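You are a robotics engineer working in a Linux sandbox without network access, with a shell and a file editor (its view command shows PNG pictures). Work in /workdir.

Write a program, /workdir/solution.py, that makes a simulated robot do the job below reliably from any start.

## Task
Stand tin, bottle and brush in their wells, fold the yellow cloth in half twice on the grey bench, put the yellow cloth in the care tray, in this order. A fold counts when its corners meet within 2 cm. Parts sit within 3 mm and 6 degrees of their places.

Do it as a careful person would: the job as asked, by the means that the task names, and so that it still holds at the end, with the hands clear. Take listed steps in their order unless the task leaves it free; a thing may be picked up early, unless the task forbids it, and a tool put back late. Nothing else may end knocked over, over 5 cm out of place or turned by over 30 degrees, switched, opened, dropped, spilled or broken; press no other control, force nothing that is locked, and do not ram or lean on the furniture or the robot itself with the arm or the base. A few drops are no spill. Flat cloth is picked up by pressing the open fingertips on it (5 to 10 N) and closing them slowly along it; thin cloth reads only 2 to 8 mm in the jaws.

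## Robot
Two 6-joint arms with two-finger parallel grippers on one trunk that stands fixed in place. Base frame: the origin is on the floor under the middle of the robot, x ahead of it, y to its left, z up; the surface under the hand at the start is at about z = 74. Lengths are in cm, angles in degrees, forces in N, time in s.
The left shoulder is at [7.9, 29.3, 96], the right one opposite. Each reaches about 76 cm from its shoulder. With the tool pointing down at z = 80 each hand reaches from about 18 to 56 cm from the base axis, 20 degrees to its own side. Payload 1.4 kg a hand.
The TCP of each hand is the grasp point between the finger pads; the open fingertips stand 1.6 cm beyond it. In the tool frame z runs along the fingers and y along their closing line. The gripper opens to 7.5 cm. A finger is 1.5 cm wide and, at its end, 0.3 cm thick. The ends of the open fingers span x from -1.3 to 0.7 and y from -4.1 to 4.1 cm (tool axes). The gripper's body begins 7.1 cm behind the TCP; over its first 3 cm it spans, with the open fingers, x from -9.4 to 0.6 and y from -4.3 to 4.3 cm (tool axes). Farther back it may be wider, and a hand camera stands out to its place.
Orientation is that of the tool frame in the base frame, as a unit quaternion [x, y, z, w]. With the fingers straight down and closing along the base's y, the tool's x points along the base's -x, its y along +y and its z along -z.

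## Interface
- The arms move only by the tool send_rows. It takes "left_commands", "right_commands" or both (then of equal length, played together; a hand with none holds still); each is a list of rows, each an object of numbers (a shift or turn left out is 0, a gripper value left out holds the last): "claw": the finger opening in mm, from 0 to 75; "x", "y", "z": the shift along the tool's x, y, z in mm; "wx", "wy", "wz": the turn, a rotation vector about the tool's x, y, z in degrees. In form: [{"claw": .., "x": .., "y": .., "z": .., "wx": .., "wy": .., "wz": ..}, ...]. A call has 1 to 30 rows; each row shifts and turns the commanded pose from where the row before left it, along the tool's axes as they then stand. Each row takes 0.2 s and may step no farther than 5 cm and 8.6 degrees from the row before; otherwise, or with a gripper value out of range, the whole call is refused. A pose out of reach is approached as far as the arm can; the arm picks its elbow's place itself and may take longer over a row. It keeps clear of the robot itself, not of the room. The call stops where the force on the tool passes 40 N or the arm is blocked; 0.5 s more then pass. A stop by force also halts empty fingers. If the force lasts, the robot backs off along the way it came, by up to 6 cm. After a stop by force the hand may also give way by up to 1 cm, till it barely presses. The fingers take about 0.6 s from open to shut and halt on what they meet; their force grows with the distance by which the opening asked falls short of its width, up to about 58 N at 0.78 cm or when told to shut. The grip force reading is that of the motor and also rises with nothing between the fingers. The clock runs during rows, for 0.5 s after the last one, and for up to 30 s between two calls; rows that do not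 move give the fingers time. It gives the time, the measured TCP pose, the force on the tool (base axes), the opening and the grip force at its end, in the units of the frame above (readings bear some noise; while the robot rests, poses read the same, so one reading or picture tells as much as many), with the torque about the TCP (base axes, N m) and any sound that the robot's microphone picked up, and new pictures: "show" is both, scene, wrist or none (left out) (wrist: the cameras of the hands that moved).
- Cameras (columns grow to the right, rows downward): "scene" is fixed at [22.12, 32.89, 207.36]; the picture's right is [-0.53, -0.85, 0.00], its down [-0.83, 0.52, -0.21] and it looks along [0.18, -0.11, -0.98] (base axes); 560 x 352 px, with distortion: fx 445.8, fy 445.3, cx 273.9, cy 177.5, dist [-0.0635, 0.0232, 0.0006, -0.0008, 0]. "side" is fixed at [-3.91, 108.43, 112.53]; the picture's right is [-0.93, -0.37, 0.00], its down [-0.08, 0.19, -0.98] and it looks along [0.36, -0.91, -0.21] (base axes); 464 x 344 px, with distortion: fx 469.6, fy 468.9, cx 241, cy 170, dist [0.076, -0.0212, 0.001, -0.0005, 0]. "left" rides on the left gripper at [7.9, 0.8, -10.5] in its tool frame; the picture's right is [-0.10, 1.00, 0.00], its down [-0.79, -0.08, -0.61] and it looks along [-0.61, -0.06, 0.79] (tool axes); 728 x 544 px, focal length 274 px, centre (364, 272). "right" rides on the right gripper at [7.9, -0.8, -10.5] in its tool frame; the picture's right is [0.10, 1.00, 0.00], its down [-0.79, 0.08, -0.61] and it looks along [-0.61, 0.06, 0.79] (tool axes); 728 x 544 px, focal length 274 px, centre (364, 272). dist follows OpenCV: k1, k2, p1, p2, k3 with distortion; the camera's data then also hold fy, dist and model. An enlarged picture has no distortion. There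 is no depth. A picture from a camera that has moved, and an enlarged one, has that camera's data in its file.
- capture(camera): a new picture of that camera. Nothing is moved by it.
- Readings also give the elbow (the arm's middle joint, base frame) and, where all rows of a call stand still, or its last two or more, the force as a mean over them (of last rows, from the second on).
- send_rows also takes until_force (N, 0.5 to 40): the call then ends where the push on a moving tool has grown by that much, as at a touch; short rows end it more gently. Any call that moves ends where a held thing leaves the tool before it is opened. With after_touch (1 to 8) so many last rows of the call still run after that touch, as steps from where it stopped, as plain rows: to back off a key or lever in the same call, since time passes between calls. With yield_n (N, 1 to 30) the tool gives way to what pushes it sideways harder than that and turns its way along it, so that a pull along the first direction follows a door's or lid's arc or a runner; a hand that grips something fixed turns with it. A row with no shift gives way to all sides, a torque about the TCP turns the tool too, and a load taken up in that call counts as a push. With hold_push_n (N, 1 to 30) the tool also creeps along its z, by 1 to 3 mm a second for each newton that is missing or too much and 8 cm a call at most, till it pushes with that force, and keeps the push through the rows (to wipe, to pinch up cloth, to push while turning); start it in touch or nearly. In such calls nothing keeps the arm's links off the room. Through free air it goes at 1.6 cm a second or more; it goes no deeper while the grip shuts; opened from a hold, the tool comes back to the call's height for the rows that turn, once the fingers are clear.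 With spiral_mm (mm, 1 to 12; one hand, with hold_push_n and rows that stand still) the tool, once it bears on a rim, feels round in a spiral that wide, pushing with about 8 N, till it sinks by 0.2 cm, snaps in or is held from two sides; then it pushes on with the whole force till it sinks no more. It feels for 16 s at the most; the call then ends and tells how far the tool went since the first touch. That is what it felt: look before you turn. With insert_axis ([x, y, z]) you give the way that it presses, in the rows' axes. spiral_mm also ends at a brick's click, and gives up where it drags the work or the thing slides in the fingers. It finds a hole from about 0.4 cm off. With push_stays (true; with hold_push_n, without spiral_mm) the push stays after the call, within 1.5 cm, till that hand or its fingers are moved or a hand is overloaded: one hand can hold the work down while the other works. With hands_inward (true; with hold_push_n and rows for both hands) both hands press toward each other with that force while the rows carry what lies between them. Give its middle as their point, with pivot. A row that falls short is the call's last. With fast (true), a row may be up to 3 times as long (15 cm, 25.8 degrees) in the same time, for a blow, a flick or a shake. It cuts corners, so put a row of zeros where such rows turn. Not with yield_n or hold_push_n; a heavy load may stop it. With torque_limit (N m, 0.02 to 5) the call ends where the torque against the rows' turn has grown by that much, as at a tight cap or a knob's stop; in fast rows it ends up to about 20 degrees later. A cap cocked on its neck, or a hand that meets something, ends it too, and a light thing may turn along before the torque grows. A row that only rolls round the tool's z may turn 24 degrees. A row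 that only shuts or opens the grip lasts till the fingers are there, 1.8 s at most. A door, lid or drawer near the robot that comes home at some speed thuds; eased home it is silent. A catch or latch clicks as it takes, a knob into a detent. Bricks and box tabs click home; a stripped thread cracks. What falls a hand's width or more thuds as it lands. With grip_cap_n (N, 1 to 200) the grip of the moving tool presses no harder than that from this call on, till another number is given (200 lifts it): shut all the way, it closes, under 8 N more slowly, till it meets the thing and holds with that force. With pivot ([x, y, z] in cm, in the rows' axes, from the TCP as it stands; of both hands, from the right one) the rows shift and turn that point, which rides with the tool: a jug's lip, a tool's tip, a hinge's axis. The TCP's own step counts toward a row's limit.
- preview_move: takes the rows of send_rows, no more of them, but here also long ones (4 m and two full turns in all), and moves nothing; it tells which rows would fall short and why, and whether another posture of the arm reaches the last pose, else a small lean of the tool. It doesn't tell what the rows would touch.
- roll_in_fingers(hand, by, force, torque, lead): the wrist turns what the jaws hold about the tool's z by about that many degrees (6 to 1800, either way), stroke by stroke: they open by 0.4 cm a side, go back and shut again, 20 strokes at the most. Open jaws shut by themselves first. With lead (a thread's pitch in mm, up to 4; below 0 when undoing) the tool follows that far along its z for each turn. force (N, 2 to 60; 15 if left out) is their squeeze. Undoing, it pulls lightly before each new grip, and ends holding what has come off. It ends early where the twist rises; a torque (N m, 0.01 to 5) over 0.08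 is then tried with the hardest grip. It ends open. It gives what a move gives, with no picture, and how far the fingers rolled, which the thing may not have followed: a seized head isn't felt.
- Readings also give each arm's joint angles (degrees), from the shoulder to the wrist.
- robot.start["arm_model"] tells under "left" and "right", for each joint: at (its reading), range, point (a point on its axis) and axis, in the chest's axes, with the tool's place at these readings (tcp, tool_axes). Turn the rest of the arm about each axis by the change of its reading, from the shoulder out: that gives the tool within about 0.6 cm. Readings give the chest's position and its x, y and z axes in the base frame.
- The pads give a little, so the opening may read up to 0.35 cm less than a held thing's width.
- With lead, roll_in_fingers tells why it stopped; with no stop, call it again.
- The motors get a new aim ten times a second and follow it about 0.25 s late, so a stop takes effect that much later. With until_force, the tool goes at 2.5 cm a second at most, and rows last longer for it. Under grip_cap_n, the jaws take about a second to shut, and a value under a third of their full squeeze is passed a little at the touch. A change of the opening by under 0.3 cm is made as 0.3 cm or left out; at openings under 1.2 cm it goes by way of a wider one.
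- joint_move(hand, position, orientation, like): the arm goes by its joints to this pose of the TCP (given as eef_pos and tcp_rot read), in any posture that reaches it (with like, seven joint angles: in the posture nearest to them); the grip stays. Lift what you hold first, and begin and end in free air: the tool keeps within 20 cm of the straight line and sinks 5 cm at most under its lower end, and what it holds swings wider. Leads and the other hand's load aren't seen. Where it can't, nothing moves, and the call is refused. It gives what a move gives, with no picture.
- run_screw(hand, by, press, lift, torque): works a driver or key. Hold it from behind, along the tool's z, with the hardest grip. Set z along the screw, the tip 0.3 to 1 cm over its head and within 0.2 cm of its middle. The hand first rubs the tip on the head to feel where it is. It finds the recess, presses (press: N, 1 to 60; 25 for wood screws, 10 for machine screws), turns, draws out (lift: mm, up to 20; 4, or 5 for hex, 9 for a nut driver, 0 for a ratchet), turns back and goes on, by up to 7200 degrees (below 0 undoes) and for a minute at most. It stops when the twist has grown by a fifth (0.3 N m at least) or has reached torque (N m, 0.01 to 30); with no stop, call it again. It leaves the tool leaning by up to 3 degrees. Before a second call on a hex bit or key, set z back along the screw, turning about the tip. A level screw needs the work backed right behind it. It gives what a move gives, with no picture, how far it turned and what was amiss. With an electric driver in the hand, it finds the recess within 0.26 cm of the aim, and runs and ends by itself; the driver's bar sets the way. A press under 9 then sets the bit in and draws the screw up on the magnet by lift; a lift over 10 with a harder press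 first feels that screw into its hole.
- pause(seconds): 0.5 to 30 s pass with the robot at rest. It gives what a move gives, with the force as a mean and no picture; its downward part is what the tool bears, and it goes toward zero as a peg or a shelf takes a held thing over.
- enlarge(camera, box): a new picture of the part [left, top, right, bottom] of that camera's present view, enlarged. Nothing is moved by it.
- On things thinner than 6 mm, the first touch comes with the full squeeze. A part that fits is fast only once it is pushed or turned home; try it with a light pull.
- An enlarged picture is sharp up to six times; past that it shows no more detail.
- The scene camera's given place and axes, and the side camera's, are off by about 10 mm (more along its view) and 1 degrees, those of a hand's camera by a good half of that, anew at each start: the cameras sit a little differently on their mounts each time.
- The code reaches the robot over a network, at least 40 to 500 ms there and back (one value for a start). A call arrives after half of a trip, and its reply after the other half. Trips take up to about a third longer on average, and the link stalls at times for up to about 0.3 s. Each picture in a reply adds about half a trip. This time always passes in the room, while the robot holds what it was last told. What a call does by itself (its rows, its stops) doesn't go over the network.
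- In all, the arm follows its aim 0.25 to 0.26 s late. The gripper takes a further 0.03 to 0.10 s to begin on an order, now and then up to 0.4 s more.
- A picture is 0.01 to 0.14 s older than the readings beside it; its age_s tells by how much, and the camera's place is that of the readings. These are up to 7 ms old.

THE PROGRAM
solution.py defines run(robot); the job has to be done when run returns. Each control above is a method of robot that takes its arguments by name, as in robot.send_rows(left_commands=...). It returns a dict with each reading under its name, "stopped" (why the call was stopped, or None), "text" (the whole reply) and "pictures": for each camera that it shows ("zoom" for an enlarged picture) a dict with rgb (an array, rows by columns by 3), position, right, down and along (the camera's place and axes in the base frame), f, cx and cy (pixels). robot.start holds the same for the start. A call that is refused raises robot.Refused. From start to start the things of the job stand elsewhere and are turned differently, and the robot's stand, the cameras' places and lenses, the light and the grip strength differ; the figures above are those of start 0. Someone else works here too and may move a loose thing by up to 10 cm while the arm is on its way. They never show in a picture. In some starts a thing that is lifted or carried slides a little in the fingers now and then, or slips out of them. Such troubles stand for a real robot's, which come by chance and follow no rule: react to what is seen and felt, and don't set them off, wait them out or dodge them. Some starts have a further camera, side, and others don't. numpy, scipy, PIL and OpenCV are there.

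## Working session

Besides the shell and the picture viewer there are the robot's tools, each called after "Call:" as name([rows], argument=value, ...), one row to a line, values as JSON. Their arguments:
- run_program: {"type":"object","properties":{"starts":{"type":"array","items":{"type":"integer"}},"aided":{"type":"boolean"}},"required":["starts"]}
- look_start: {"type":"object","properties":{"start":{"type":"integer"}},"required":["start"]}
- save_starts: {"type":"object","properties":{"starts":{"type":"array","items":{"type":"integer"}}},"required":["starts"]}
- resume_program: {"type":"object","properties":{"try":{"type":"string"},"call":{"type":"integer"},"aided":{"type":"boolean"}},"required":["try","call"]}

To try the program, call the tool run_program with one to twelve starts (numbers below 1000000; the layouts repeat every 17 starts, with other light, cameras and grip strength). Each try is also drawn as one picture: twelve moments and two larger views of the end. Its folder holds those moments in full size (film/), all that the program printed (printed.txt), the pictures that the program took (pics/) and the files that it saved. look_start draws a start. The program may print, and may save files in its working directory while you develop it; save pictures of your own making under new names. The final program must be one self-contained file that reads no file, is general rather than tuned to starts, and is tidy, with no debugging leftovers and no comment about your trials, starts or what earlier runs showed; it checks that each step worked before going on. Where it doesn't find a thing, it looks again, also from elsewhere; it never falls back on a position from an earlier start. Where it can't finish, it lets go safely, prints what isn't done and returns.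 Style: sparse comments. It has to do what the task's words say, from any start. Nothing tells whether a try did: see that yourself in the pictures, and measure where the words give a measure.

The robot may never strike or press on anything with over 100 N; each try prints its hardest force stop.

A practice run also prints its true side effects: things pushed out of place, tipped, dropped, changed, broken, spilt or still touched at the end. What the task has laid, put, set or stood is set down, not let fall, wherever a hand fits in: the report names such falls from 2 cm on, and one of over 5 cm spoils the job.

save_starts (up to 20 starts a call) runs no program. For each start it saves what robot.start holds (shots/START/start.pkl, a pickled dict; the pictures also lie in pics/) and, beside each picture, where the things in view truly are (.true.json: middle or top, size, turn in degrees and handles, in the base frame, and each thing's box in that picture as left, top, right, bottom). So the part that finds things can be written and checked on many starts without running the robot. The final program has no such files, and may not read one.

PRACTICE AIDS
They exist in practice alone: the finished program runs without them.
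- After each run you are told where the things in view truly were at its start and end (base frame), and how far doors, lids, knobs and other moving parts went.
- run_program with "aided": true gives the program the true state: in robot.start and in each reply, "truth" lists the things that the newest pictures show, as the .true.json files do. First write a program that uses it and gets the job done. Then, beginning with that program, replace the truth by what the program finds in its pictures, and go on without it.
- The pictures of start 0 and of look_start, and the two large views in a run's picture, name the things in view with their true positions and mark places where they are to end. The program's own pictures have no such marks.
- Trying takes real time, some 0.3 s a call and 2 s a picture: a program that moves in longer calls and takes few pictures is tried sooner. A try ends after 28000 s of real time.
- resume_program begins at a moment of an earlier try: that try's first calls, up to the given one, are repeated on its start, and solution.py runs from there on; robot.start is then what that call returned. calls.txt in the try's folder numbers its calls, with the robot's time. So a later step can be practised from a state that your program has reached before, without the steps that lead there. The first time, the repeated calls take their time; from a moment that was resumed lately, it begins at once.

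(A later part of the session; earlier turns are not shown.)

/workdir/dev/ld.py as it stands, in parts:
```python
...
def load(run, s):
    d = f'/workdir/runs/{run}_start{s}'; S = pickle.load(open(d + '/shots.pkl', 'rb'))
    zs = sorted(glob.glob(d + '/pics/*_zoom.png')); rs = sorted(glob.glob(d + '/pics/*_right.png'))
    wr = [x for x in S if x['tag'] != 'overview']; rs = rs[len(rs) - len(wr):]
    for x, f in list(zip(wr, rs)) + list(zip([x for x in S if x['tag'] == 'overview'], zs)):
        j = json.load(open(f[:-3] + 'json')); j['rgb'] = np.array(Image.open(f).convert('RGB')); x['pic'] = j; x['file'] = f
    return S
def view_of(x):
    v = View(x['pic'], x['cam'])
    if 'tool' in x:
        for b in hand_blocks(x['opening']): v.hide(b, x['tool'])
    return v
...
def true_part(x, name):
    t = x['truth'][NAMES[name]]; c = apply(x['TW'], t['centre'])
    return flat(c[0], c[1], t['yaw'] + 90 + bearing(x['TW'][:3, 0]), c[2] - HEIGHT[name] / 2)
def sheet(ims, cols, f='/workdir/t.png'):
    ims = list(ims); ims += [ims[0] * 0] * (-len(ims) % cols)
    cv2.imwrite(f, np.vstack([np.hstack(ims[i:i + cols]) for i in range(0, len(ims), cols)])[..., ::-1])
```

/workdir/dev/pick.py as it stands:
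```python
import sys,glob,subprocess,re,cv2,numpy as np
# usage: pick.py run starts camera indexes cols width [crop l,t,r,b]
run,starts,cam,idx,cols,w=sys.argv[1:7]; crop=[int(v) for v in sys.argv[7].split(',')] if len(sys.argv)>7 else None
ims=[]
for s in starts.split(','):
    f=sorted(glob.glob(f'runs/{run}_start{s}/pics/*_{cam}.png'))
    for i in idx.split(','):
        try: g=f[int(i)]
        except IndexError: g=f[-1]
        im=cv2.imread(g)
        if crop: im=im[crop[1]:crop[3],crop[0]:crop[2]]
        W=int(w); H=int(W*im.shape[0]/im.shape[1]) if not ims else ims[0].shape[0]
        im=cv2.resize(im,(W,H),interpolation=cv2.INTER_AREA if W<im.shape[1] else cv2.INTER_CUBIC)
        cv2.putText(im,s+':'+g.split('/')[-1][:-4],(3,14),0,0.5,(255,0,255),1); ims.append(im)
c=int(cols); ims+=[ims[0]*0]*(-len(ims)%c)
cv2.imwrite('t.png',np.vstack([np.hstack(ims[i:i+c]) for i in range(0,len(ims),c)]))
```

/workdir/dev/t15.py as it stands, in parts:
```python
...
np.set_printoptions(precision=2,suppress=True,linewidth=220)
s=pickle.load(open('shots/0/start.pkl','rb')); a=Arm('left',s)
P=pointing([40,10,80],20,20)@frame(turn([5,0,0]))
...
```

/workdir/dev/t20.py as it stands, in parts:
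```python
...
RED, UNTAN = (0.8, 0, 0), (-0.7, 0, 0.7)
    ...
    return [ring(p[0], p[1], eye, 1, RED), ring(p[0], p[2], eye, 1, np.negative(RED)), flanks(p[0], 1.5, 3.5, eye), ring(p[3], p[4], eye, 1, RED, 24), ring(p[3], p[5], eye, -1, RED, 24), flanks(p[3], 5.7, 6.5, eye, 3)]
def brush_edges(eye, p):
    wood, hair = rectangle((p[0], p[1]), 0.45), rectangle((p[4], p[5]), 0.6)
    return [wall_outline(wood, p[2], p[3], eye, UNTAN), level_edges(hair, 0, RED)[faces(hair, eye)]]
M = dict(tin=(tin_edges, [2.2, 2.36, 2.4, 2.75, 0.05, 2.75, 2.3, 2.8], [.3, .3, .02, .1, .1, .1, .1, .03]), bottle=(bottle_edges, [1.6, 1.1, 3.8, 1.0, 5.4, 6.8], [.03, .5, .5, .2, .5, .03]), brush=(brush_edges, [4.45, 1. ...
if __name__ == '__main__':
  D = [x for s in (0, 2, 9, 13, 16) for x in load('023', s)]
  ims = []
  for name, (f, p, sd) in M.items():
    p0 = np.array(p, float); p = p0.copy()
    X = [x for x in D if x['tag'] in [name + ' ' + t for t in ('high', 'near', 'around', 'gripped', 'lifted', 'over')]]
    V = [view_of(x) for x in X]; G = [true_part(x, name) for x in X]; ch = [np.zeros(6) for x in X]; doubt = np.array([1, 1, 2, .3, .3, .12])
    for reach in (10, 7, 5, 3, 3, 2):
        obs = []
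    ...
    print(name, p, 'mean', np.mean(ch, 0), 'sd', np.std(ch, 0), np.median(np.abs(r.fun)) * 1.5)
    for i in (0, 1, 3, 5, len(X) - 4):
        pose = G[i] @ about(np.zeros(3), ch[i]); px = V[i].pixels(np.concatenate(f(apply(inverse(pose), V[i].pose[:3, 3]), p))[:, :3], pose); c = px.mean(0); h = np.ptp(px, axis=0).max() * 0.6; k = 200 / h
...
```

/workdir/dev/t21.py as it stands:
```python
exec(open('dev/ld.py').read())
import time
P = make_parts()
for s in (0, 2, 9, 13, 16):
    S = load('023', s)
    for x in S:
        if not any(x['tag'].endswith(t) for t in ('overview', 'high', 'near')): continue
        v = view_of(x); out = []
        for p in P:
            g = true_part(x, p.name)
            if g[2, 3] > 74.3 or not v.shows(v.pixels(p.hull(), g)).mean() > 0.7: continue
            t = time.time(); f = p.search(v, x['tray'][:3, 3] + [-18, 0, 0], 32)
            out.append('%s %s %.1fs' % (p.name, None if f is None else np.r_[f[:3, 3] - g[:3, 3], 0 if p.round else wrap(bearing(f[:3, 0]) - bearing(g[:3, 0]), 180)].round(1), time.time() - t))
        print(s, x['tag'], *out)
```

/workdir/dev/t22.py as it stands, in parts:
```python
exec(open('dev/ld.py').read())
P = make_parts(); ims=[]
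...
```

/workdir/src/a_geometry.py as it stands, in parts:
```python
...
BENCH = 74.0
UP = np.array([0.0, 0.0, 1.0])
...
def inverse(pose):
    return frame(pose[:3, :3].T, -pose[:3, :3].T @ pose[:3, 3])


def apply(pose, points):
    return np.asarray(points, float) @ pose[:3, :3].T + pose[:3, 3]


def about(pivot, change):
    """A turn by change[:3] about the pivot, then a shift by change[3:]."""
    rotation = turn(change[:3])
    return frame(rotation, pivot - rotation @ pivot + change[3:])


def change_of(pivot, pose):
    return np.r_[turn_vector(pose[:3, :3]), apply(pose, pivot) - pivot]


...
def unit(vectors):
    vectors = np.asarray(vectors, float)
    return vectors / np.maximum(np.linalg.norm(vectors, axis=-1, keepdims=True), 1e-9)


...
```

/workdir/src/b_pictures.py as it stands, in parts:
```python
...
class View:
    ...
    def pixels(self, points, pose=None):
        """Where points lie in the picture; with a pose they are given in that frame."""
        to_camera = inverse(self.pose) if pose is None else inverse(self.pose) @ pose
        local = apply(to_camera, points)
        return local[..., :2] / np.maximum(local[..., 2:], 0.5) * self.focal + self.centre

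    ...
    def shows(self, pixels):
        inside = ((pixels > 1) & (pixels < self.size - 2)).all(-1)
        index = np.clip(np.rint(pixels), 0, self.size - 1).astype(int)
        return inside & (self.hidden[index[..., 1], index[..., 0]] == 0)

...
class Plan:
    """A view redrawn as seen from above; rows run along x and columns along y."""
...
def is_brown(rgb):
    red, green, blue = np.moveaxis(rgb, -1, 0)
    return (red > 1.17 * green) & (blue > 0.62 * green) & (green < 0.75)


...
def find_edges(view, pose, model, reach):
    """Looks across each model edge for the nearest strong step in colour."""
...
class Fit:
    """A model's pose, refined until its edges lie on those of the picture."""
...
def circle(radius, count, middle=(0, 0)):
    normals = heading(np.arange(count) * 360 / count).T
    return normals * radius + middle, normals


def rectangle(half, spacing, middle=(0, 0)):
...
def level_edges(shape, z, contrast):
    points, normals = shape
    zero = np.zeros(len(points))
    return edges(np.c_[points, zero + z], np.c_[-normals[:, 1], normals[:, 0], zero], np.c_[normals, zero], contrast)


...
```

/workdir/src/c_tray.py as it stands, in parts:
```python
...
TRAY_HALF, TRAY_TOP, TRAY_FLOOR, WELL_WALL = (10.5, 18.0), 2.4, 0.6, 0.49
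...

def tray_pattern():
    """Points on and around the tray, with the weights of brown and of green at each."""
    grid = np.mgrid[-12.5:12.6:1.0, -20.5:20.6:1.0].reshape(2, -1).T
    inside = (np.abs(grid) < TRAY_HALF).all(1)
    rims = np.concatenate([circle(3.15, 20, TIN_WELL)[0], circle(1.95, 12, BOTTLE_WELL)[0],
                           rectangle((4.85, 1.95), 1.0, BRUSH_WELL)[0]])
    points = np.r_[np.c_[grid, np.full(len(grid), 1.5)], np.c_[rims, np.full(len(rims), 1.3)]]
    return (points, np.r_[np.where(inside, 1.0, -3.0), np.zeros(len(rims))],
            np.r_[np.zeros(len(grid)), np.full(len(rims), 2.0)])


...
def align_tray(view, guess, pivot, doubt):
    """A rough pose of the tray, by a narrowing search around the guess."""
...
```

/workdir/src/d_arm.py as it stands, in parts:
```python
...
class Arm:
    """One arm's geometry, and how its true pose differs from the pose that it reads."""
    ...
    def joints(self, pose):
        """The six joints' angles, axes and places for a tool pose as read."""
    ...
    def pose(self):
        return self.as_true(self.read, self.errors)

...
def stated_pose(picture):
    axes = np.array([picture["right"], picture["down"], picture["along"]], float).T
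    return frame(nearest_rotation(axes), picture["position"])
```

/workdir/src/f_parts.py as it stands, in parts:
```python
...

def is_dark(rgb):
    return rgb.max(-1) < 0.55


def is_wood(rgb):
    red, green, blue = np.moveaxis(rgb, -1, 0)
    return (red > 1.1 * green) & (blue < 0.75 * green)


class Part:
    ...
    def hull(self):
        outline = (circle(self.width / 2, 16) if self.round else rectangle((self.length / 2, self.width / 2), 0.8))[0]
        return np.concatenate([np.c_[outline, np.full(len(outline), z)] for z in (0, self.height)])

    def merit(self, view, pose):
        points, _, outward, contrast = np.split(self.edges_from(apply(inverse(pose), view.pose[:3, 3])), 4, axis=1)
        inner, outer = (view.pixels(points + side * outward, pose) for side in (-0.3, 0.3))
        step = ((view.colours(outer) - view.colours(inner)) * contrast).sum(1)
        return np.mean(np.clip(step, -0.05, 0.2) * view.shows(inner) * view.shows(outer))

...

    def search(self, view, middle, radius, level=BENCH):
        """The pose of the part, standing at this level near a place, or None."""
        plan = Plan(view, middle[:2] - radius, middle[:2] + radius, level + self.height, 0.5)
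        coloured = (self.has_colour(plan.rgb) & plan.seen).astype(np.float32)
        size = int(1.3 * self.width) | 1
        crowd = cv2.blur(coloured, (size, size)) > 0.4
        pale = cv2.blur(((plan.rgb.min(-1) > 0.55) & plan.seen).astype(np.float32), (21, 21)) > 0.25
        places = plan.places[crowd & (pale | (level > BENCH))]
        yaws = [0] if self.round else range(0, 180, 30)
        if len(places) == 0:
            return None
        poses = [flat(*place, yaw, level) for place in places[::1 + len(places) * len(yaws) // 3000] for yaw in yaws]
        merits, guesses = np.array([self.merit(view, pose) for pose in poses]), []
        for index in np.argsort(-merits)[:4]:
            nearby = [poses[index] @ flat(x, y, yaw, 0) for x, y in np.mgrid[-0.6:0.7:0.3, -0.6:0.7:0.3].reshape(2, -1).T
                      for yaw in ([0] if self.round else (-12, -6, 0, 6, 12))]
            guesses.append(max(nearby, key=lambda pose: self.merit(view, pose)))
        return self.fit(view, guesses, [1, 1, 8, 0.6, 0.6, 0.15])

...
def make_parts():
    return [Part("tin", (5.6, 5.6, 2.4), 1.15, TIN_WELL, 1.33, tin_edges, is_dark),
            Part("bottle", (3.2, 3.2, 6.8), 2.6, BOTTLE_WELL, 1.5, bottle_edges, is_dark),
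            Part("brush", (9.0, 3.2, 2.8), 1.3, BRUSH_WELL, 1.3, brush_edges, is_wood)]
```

View /workdir/t.png

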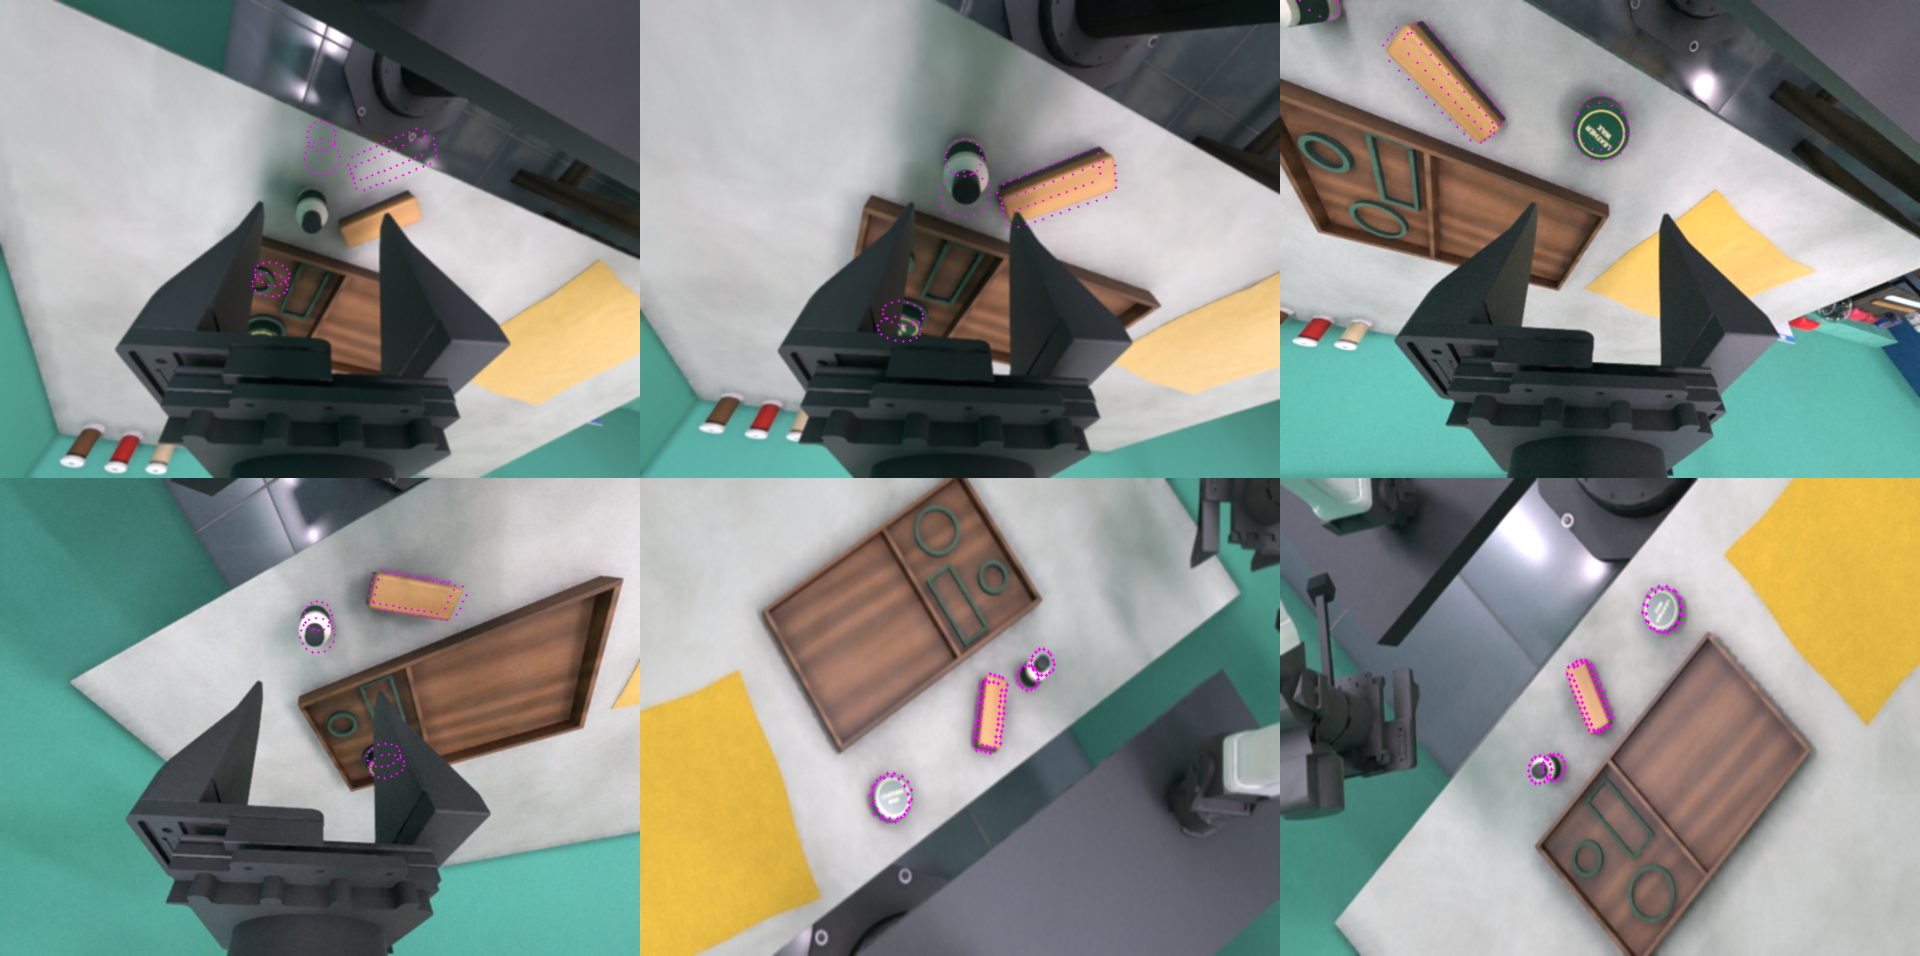

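```bash
cd /workdir; cat > dev/t23.py <<'E'
exec(open('dev/ld.py').read())
S=load('023',0)
for x in S:
    if 'read' in x and ('bottle' in x['tag'] or 'after' in x['tag']):
        st=stated_pose(x['pic']); print(x['n'],x['tag'],x['file'][-13:], x['pic'].get('age_s'), 'read z',x['read'][:3,2], 'mount', change_of(np.zeros(3), inverse(x['read'])@st), 'model-stated', change_of(st[:3,3], x['cam']@inverse(st)))
E
python3 dev/t23.py; grep -n -E '^ *(8[0-9]|7[0-9])' runs/023_start0/calls.txt | cut -c1-200 | head; ls runs/023_start0/pics | grep png | tr '\n' ' '; cat runs/023_start0/pics/081_right.json
```

```text
68 tin after 080_right.png 0.133 read z [ 0.04  0.02 -1.  ] mount [-30.54 -27.65  81.17   7.91  -0.83 -10.53] model-stated [-0.21 -7.13  2.61 -1.69  2.25 -1.17]
71 bottle high 083_right.png 0.11 read z [-0.12 -0.   -0.99] mount [-30.58 -27.62  81.16   7.96  -0.84 -10.56] model-stated [ 0.7  -7.18  2.72 -1.76  2.51 -1.54]
77 bottle near 090_right.png 0.122 read z [-0.12 -0.01 -0.99] mount [-30.55 -27.75  81.1    7.92  -0.82 -10.53] model-stated [ 0.82 -7.05  2.7  -1.75  2.5  -1.54]
81 bottle around 095_right.png 0.128 read z [-0.12 -0.01 -0.99] mount [-30.47 -27.71  81.06   7.93  -0.81 -10.54] model-stated [ 0.88 -7.12  2.66 -1.7   2.49 -1.59]
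83 bottle gripped 098_right.png 0.106 read z [-0.12 -0.01 -0.99] mount [-30.53 -27.74  81.07   7.9   -0.85 -10.52] model-stated [ 0.84 -7.07  2.67 -1.73  2.53 -1.56]
85 bottle lifted 100_right.png 0.124 read z [-0.12 -0.01 -0.99] mount [-30.53 -27.7   81.09   7.92  -0.82 -10.54] model-stated [ 0.81 -7.11  2.68 -1.75  2.49 -1.55]
87 bottle over 102_right.png 0.104 read z [-0.13  0.   -0.99] mount [-30.6  -27.68  81.12   7.91  -0.87 -10.53] model-stated [-0.06 -7.12  2.7  -1.93  2.17 -1.58]
93 bottle hover 109_right.png 0.128 read z [-0.13  0.   -0.99] mount [-30.54 -27.71  81.09   7.9   -0.85 -10.51] model-stated [-0.06 -7.16  2.69 -1.88  2.18 -1.54]
97 bottle hover 114_right.png 0.103 read z [-0.12  0.   -0.99] mount [-30.54 -27.69  81.12   7.9   -0.85 -10.52] model-stated [-0.11 -7.17  2.71 -1.88  2.18 -1.54]
99 bottle down 116_right.png 0.131 read z [-0.12  0.   -0.99] mount [-30.55 -27.69  81.07   7.91  -0.85 -10.52] model-stated [-0.1  -7.16  2.66 -1.87  2.18 -1.54]
102 bottle after 120_right.png 0.123 read z [-0.13  0.01 -0.99] mount [-30.48 -27.77  81.05   7.93  -0.83 -10.53] model-stated [-0.01 -7.15  2.67 -1.9   2.15 -1.55]
135 brush after 158_right.png 0.12 read z [-0.13 -0.01 -0.99] mount [-30.52 -27.77  81.03   7.89  -0.82 -10.51] model-stated [ 0.8  -7.1   2.61 -2.    2.33 -1.56]
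70:70 75.8 s send_rows
71:71 75.8 s capture
72:72 78.3 s send_rows
73:73 79.4 s send_rows
74:74 80.6 s send_rows
75:75 81.8 s send_rows
76:76 82.9 s send_rows
77:77 83.0 s capture
78:78 85.0 s send_rows
79:79 86.2 s send_rows
000_left.png 000_right.png 000_scene.png 000_side.png 001_scene.png 009_right.png 012_right.png 016_right.png 019_right.png 023_right.png 026_right.png 030_zoom.png 033_right.png 040_right.png 045_right.png 048_right.png 050_right.png 053_right.png 060_right.png 067_right.png 070_right.png 074_right.png 076_right.png 080_right.png 083_right.png 090_right.png 095_right.png 098_right.png 100_right.png 102_right.png 109_right.png 114_right.png 116_right.png 120_right.png 123_right.png 130_right.png 135_right.png 137_right.png 140_right.png 142_right.png 149_right.png 152_right.png 155_right.png 158_right.png cat: runs/023_start0/pics/081_right.json: No such file or directory
```

```bash
cd /workdir; cat > dev/t23.py <<'E'
exec(open('dev/ld.py').read())
S=load('023',0); st=pickle.load(open('shots/0/start.pkl','rb')); A=Arm('right',st)
for x in S:
    if x['tag'] in ('bottle high','bottle near','brush high','tin after'):
        v=view_of(x); eye=apply(inverse(x['tray']),v.pose[:3,3]); best=None
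        for pitch in (-15,-10,-5,0,5,10,15):
            g=align_tray(v,x['tray']@about(eye,np.array([0,pitch,0,0,0,0.])),eye,np.array([3,3,3,2,2,1.5])); f=Fit(v,g,tray_edges,[2,2,2,1,1,1],(12,8,5,3,3),eye)
            if best is None or f.hits>best.hits: best=f
        cam=x['tray']@inverse(best.pose)@v.pose; ang,axes,pl=A.joints(x['read'])
        D=cam@inverse(v.pose); print(x['tag'],best.hits,'%.2f'%best.share,'angles',ang,'at cam',change_of(v.pose[:3,3],D),'at J4',change_of(pl[3],D)[3:],'at tcp',change_of(x['tool'][:3,3],D)[3:])
E
python3 dev/t23.py; sed -n 60,72p runs/023_start0/calls.txt; grep -E '#(6[4-9]|70) ' runs/023_start0/dbg.txt | cut -c1-200
```

```text
tin after 152 0.77 angles [ 5.87 65.57 35.79 75.95  1.16  1.55] at cam [-0.14  0.45 -0.22 -0.67  0.01 -0.11] at J4 [-0.55 -0.01 -0.21] at tcp [-0.73 -0.05 -0.18]
bottle high 28 0.17 angles [  9.87  11.37 106.    69.24   0.91   4.1 ] at cam [ 8.3   0.26  2.21 -2.74 -2.83 -0.06] at J4 [-2.71 -4.22 -0.01] at tcp [-2.94 -1.14  0.48]
bottle near 128 0.94 angles [ 10.12  18.69 115.8   52.38   0.57   4.42] at cam [-0.19 -0.03 -0.11  0.13  0.03  0.15] at J4 [0.13 0.04 0.15] at tcp [ 0.14 -0.02  0.14]
brush high 157 0.84 angles [ 17.3   11.64 110.32  67.47   0.66 -61.94] at cam [-0.04  0.07 -0.24  0.14 -0.14 -0.  ] at J4 [ 0.11 -0.19 -0.01] at tcp [ 0.11 -0.17 -0.01]
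60 64.7 s capture
61 66.1 s send_rows
62 67.3 s send_rows
63 67.3 s capture
64 69.3 s send_rows
65 69.4 s capture
66 70.8 s send_rows
67 73.2 s send_rows
68 73.2 s capture
69 74.8 s joint_move
70 75.8 s send_rows
71 75.8 s capture
72 78.3 s send_rows
  #64 send_rows t=69.3 real=2.8 {'right_commands': 7} r p=[53.54, -24.99, 77.03] F=[0.7, 1.3, 3.1] T=[-0.09, 0.08, 0.01] w=5.45 g=17 
  #65 capture t=69.3 real=1.1 {'camera': 'right'} 
  #66 send_rows t=70.8 real=1.6 {'right_commands': 3} r p=[53.6, -24.97, 77.0] F=[-1.0, 0.9, 2.0] T=[-0.04, 0.05, -0.02] w=6.84 g=0 
  #67 send_rows t=73.2 real=2.3 {'right_commands': 9} r p=[53.67, -24.89, 83.8] F=[5.7, 0.4, 0.3] T=[-0.03, -0.03, 0.02] w=6.84 g=0 
  #68 capture t=73.2 real=1.4 {'camera': 'right'} 
  #69 joint_move t=74.8 real=2.1 {'hand': 'right'} r p=[30.56, -25.8, 92.62] F=[1.1, -0.4, 1.0] T=[-0.03, -0.01, -0.01] w=6.84 g=0 
  #70 send_rows t=75.8 real=1.1 {'right_commands': 2} r p=[30.22, -25.85, 92.62] F=[-2.0, -0.4, -1.7] T=[0.04, -0.03, -0.02] w=6.84 g=0 
```

```bash
cd /workdir; cat > solution.py <<'E'
def run(robot):
    def show(r): print(r.get('clock'), r.get('right_eef_pos'), r.get('right_joint angles'), r.get('right_ft_torque'))
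    show(robot.start); robot.capture(camera='right')
    show(robot.pause(seconds=2)); robot.capture(camera='right'); robot.capture(camera='side')
    show(robot.send_rows(right_commands=[dict(z=10), {}, {}], show='wrist'))
    show(robot.send_rows(right_commands=[dict(z=20), {}, {}], show='wrist'))
    show(robot.send_rows(right_commands=[dict(z=20), {}, {}], show='wrist'))
    show(robot.send_rows(right_commands=[dict(z=-25), dict(z=-25), {}, {}], show='wrist')); robot.capture(camera='side')
E
```

```text
(no output)
```

Call:
resume_program(try="023_start0", call=70)

```text
start 0: the program ran to its end; ended at 84 s after 9 calls; force stops 0; side effects: none; picture: runs/024_start0/film.png
truly, at the start (base frame, cm): green wax tin middle [28.4, 0.7, 75.2], turned -108.0 degrees; wooden polishing brush middle [29.3, -17.4, 75.4], turned 47.0 degrees; leather cream bottle middle [30.2, -25.4, 77.4], turned -87.0 degrees; yellow cloth middle [41.6, 27.6, 74.1], its own corners [[28.5, 45.5, 74.1], [23.9, 15.6, 74.1], [53.9, 10.4, 74.1], [58.4, 40.3, 74.1]], 100% lying open; grey bench top [63.8, 0.3, 74.0], turned -90.0 degrees; care tray top [47.5, -7.0, 74.6], turned -90.0 degrees; wooden care tray middle [47.5, -14.2, 75.2], turned -90.0 degrees
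truly, at the end (base frame, cm): green wax tin middle [53.3, -24.7, 75.8], turned -156.0 degrees; wooden polishing brush middle [29.3, -17.4, 75.4], turned 47.0 degrees; leather cream bottle middle [30.2, -25.4, 77.4], turned -87.0 degrees; yellow cloth middle [41.6, 27.6, 74.1], its own corners [[28.5, 45.5, 74.1], [23.9, 15.6, 74.1], [53.9, 10.4, 74.1], [58.4, 40.3, 74.1]], 100% lying open; grey bench top [63.8, 0.3, 74.0], turned -90.0 degrees; care tray top [47.5, -7.0, 74.6], turned -90.0 degrees; wooden care tray middle [47.5, -14.2, 75.2], turned -90.0 degrees
75.8 [30.22, -25.86, 92.63] [9.8, 11.3, 0.0, 106.0, 69.3, 89.0, -4.2] [0.02, -0.06, -0.01]
78.5 [30.26, -25.87, 92.82] [9.8, 11.3, 0.0, 105.6, 69.7, 89.0, -4.2] [0.02, -0.05, -0.03]
79.8 [30.4, -25.79, 92.49] [9.9, 11.3, 0.0, 106.1, 68.7, 89.0, -4.2] [-0.02, 0.04, -0.02]
81.0 [30.11, -25.8, 90.48] [10.0, 12.2, 0.0, 109.9, 64.4, 89.0, -4.1] [-0.01, 0.04, -0.04]
82.2 [29.9, -25.81, 88.36] [10.0, 13.5, 0.0, 113.4, 59.6, 89.0, -4.1] [-0.04, 0.07, -0.01]
83.5 [30.22, -25.79, 92.19] [10.0, 12.8, 0.0, 105.6, 69.6, 89.0, -4.2] [0.03, -0.03, 0.02]
```

```bash
cd /workdir; ls runs/024_start0/pics | grep png | tr '\n' ' '; python3 dev/pick.py 024 0 right 0,1,2,3,4,5,6,7 4 480
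```

```text
084_right.png 087_right.png 088_side.png 089_right.png 090_right.png 091_right.png 092_right.png 094_side.png 
```

View /workdir/t.png

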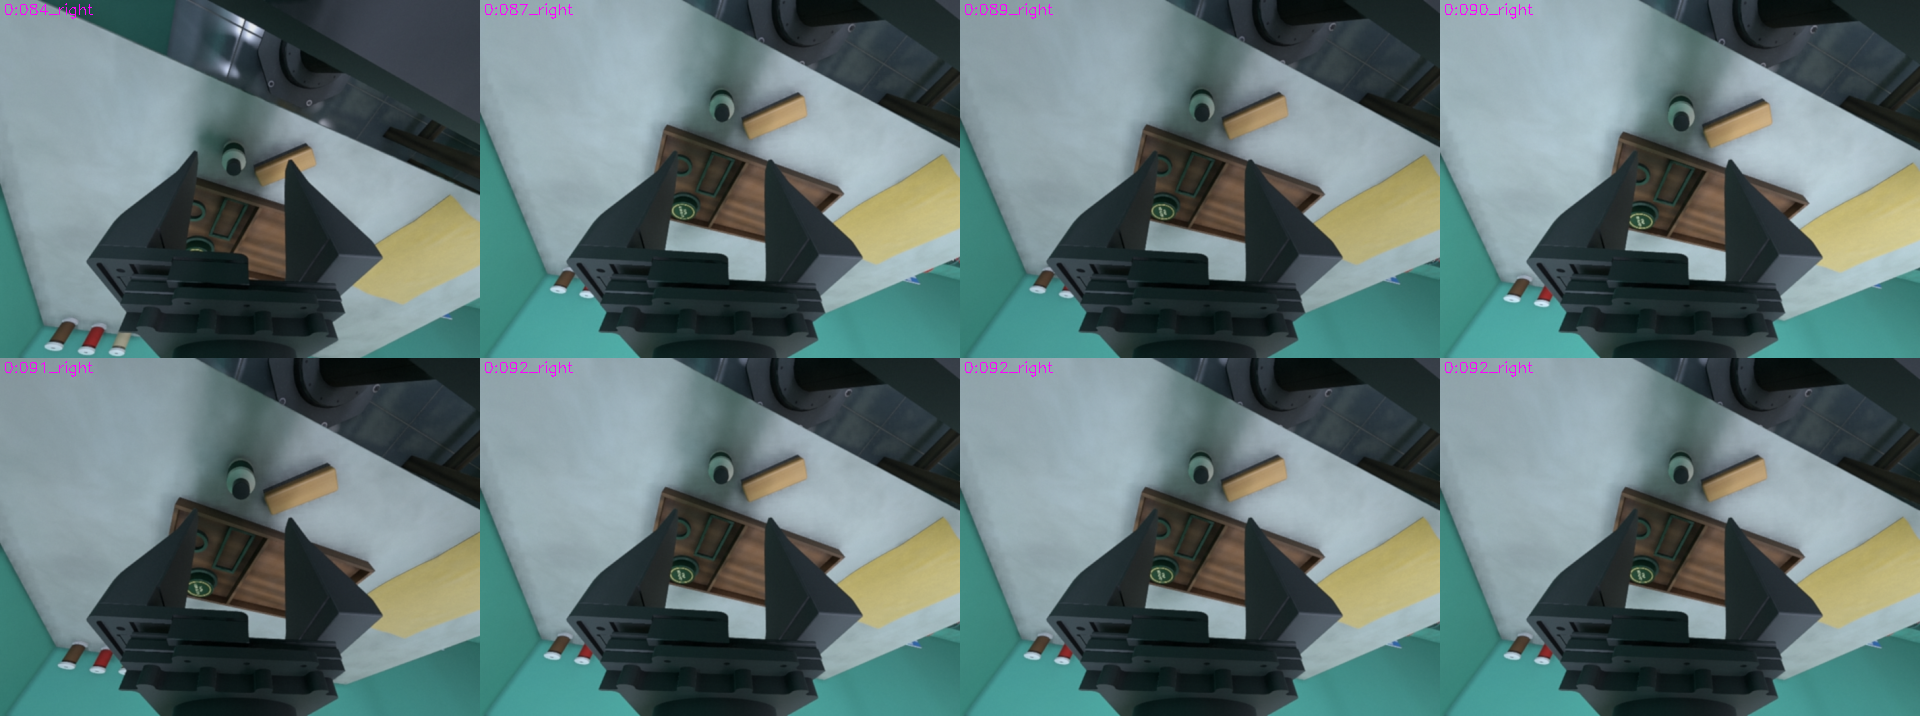

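```bash
cd /workdir; python3 - <<'E'
import glob,re,numpy as np
n=bad=miss=0
for f in sorted(glob.glob('runs/0[12][0-9]_start*/dbg.txt')):
    L=open(f).read().split('\n'); jm=False; k=0
    for i,l in enumerate(L):
        if ' capture ' in l and 'scene' not in l and i>=2 and 'joint_move' in L[i-2] and int(re.search(r'#(\d+)',l).group(1))<50:
            n+=1; nx=L[i+1]
            if not nx.startswith('sighting'): miss+=1; print(f[5:-8],'no sighting',L[i-2][:110]); continue
            idx=int(nx.split()[2]); v=np.array(nx.split('[')[1].rstrip(']').split(),float)
            if idx>=3 and np.abs(v[:3]).max()>1.3: bad+=1; print(f[5:-8],nx)
print(n,bad,miss)
E
```

```text
011_start3 no sighting   #10 joint_move t=11.2 real=1.9 {'hand': 'right'} r p=[61.26, -29.16, 88.4] F=[-3.5, 0.6, 0.0] T=[-0.05, 0.08
011_start5 no sighting   #10 joint_move t=9.6 real=1.4 {'hand': 'right'} r p=[62.06, -29.91, 89.69] F=[-6.1, -0.1, 0.9] T=[-0.01, 0.0
011_start8 no sighting   #33 joint_move t=40.7 real=2.2 {'hand': 'left'} l p=[34.83, -15.13, 88.26] F=[1.3, -5.0, -0.8] T=[-0.06, 0.0
012_start8 no sighting   #33 joint_move t=41.4 real=2.2 {'hand': 'left'} l p=[35.18, -14.78, 88.14] F=[2.2, -6.1, 0.7] T=[-0.06, -0.0
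013_start1 no sighting   #33 joint_move t=35.5 real=1.7 {'hand': 'left'} l p=[35.28, -15.24, 87.19] F=[1.5, -3.2, -1.4] T=[-0.03, 0.0
013_start1 no sighting   #39 joint_move t=41.8 real=1.9 {'hand': 'left'} l p=[44.61, -8.99, 83.7] F=[5.1, -5.7, 1.7] T=[0.05, 0.04, -
013_start5 no sighting   #10 joint_move t=10.1 real=1.7 {'hand': 'right'} r p=[62.13, -29.85, 89.76] F=[-5.0, 0.5, -0.8] T=[-0.05, 0.
015_start5 no sighting   #10 joint_move t=10.1 real=1.2 {'hand': 'right'} r p=[62.22, -29.84, 89.75] F=[-5.3, 0.3, -0.6] T=[-0.04, 0.
015_start6 no sighting   #27 joint_move t=31.8 real=1.3 {'hand': 'left'} l p=[41.2, -4.83, 86.8] F=[3.5, -3.1, -0.8] T=[0.03, 0.03, -
017_start1 no sighting   #10 joint_move t=10.4 real=1.9 {'hand': 'right'} r p=[60.95, -31.07, 89.02] F=[-5.4, 0.7, -0.5] T=[-0.05, 0.
017_start2 no sighting   #27 joint_move t=33.2 real=1.5 {'hand': 'left'} l p=[39.52, -8.71, 86.69] F=[2.7, -3.8, -0.3] T=[0.09, 0.06,
017_start3 no sighting   #10 joint_move t=11.2 real=1.7 {'hand': 'right'} r p=[61.22, -29.13, 88.27] F=[-4.8, 1.6, 0.1] T=[-0.03, 0.0
020_start2 no sighting   #33 joint_move t=39.9 real=1.6 {'hand': 'left'} l p=[34.42, -16.15, 87.76] F=[2.6, -6.7, 0.0] T=[-0.03, 0.04
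020_start5 sighting right 3 hits 308 share 0.97 predicted miss [-1.72 -1.18  0.22 -0.07  0.39 -0.3 ]
020_start8 no sighting   #33 joint_move t=40.9 real=1.9 {'hand': 'left'} l p=[35.22, -14.94, 88.08] F=[2.0, -5.4, 0.3] T=[-0.02, 0.02
021_start10 sighting right 3 hits 295 share 0.96 predicted miss [-0.86  1.31  0.17  0.37 -0.28 -0.25]
021_start3 no sighting   #10 joint_move t=11.1 real=1.4 {'hand': 'right'} r p=[61.1, -29.1, 88.29] F=[-7.2, 1.7, -0.3] T=[-0.03, 0.07
021_start5 no sighting   #10 joint_move t=9.6 real=1.7 {'hand': 'right'} r p=[62.11, -29.92, 89.75] F=[-5.9, 0.4, -0.6] T=[-0.04, 0.0
022_start0 no sighting   #27 joint_move t=26.3 real=1.5 {'hand': 'right'} r p=[29.21, -1.92, 90.86] F=[-2.6, -3.1, -1.7] T=[-0.01, 0.
022_start1 no sighting   #12 joint_move t=12.9 real=1.6 {'hand': 'right'} r p=[60.97, -31.19, 89.18] F=[-6.3, 0.2, -0.8] T=[0.0, 0.05
023_start0 no sighting   #27 joint_move t=26.0 real=1.3 {'hand': 'right'} r p=[29.13, -1.91, 90.85] F=[-2.6, -3.1, -1.6] T=[-0.01, 0.
1301 2 19
```

```bash
cd /workdir; mkdir -p bak; cp -r src bak/src_a; python3 - <<'E'
import re
s=open('src/f_parts.py').read()
s=s.replace('''    return (red > 1.1 * green) & (blue < 0.75 * green)''','''    return (red > 1.12 * green) & (blue < 0.88 * green) & (blue > 0.48 * green) & (green > 0.4)''')
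s=s.replace('''def is_dark(rgb):
    return rgb.max(-1) < 0.55
''','''def is_dark(rgb):
    return (rgb.max(-1) < 0.6) & ~is_brown(rgb)
''')
old=s[s.index('    def search(self'):s.index('        yaws = [0] if')]
new='''    def search(self, view, middle, radius, tray, on_tray=False):
        """The pose of the part, standing near a place on the bench or on the tray, or None."""
        level = BENCH + on_tray * TRAY_FLOOR
        plan = Plan(view, middle[:2] - radius, middle[:2] + radius, level + self.height, 0.5)
        size = int(1.3 * self.width) | 1
        crowd = cv2.blur((self.has_colour(plan.rgb) & plan.seen).astype(np.float32), (size, size)) > 0.35
        pale = cv2.blur(((plan.rgb.min(-1) > 0.5) & plan.seen).astype(np.float32), (21, 21)) > 0.25
        beyond = beyond_tray(tray, plan.places)
        places = plan.places[crowd & (beyond < -1 if on_tray else pale & (beyond > 1))]
'''
s=s.replace(old,new)
open('src/f_parts.py','w').write(s)
s=open('src/c_tray.py').read()
s=s.replace('''def tray_pattern():''','''def beyond_tray(tray, places):
    """How far places lie outside the tray's outline."""
    return (np.abs((places[..., :2] - tray[:2, 3]) @ tray[:2, :2]) - TRAY_HALF).max(-1)


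def tray_pattern():''')
open('src/c_tray.py','w').write(s)
E
sed -i "s/\[-18, 0, 0\], 32)/[-18, 0, 0], 32, x['tray'])/" dev/t21.py; python3 dev/t21.py | sed 's/  */ /g' | grep -E 'None|overview'
```

```text
0 overview tin None 1.1s bottle [-0. -0.1 0. 0. ] 1.1s brush None 0.6s
0 bottle high bottle None 0.5s brush None 0.4s
0 bottle near bottle [-0.2 0. -0. 0. ] 0.3s brush None 1.1s
2 overview tin [-0.4 0.2 0. 0. ] 1.1s bottle [-0.4 -0.1 0. 0. ] 1.4s brush [-0.3 0. 0. 0.4] 0.6s
9 overview tin [-0.3 0.3 0. 0. ] 0.3s bottle [-0.3 0.1 0. 0. ] 0.3s brush None 1.2s
9 tin high tin [ 0. 0.1 -0. 0. ] 0.3s brush None 1.3s
9 bottle high bottle [ 0. -0.3 -0. 0. ] 0.2s brush None 0.7s
9 bottle near bottle [-0.1 -0.2 0. 0. ] 0.2s brush None 0.6s
13 overview tin None 1.1s bottle [ 0. -0.3 0. 0. ] 1.3s brush [-0.1 -0.2 0. -0.2] 0.6s
16 overview tin None 0.5s bottle [-0.1 -0.3 0. 0. ] 0.7s brush None 0.7s
```

```bash
cd /workdir; cat > dev/t22.py <<'E'
exec(open('dev/ld.py').read())
P = make_parts(); p=P[2]; ims=[]
for s,tag in ((0,'bottle near'),(9,'tin high'),(9,'bottle high'),(9,'bottle near'),(0,'overview')):
    x=[x for x in load('023',s) if x['tag']==tag][0]; v=view_of(x); g=true_part(x,p.name)
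    f=Fit(v,g,p.edges_from,[1,1,8,.6,.6,.15],(6,4,3,2,2),1.4*UP); print(s,tag,f.hits,f.share,f.change,p.merit(v,g))
    m=p.edges_from(apply(inverse(f.pose),v.pose[:3,3])); px=v.pixels(m[:,:3],f.pose); c=px.mean(0); h=np.ptp(px,axis=0).max()*.6; k=200/h
    fo,_,use,_=find_edges(v,f.pose,m,3)
    im=cv2.warpAffine(np.clip(v.rgb*200,0,255).astype(np.uint8),np.array([[k,0,200-k*c[0]],[0,k,200-k*c[1]]]),(400,400),flags=cv2.INTER_CUBIC)
    for q in (px-c)*k+200: cv2.circle(im,tuple(np.rint(q).astype(int)),1,(255,0,255),-1)
    for q in (fo[use]-c)*k+200: cv2.circle(im,tuple(np.rint(q).astype(int)),1,(0,255,0),-1)
    ims.append(im)
sheet(ims,5)
E
python3 dev/t22.py
```

```text
0 bottle near 29 0.5 [ 0.23 -0.05  0.76  0.14  0.14  0.04] 0.16867967166472228
9 tin high 26 0.40625 [-0.05 -0.01 -0.27 -0.09 -0.13  0.03] 0.19999999999999998
9 bottle high 40 0.5882352941176471 [ 0.41 -0.11 -0.48  0.27  0.19 -0.09] 0.12787887866006173
9 bottle near 34 0.5 [ 0.07  0.01 -0.44  0.24  0.09 -0.02] 0.13364771034787679
0 overview 33 0.4852941176470588 [-0.05 -0.04  0.44 -0.01  0.1   0.  ] 0.16118199032019165
```

View /workdir/t.png

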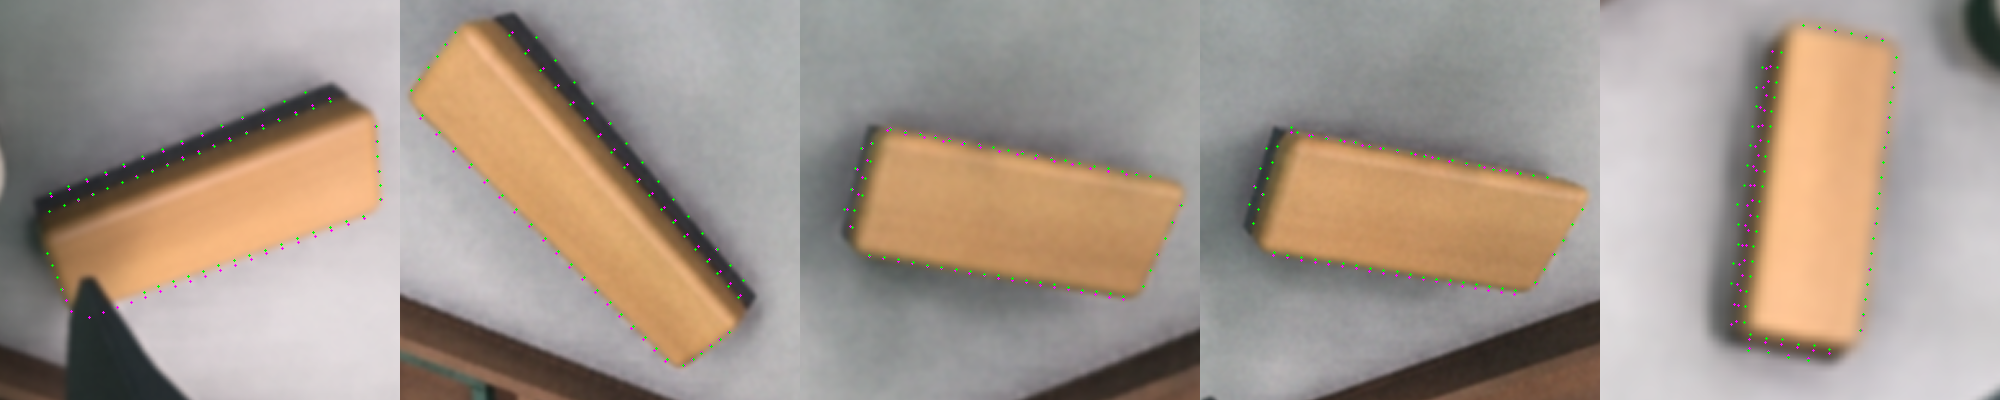

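```bash
cd /workdir; cat > dev/t24.py <<'E'
src=open('dev/t20.py').read()
src=src.replace("M = dict(", '''def brush_edges(eye, p):
    points, normals = rectangle((p[0], p[1]), 0.45)
    ahead = ((eye[:2] - points) * normals).sum(1); out, up = unit(np.c_[np.full(len(ahead), eye[2] - 2), -ahead]).T
    wood = level_edges((points + p[6] * out[:, None] * normals, normals), np.where(ahead > 0, p[2], p[3]) + p[6] * up, UNTAN)
    hair = rectangle((p[4], p[5]), 0.6)
    return [wood, level_edges(hair, 0, RED)[((eye[:2] - hair[0]) * hair[1]).sum(1) > 0.3 * eye[2]]]
M = dict(brush=(brush_edges, [4.12, 1.22, 1.7, 2.42, 4.36, 1.45, 0.38], [.2, .2, .5, .2, .3, .3, .2]))
M0 = dict(''')
src=src.replace("X = [x for x in D if x['tag'] in [name + ' ' + t for t in ('high', 'near', 'around', 'gripped', 'lifted', 'over')]]",
 "X = [x for x in D if (x['tag'] in [name + ' ' + t for t in ('high', 'near', 'around', 'gripped')] or x['tag'] in ('bottle near','bottle high','tin high','bottle around')) and (lambda v: v.shows(v.pixels(make_parts()[2].hull(), true_part(x, name))).mean() > 0.7)(view_of(x))][2:]")
src=src.replace("(10, 7, 5, 3, 3, 2)","(7, 5, 3, 3, 2)").replace("for i in (0, 1, 3, 5, len(X) - 4)","for i in range(0,len(X),3)")
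exec(src)
E
python3 dev/t24.py
```

```text
brush [4.06 1.16 1.44 2.28 4.36 1.44 0.42] mean [ 0.   -0.02  0.03  0.03  0.01  0.01] sd [0.02 0.08 0.16 0.09 0.07 0.08] 0.13208919154731333
```

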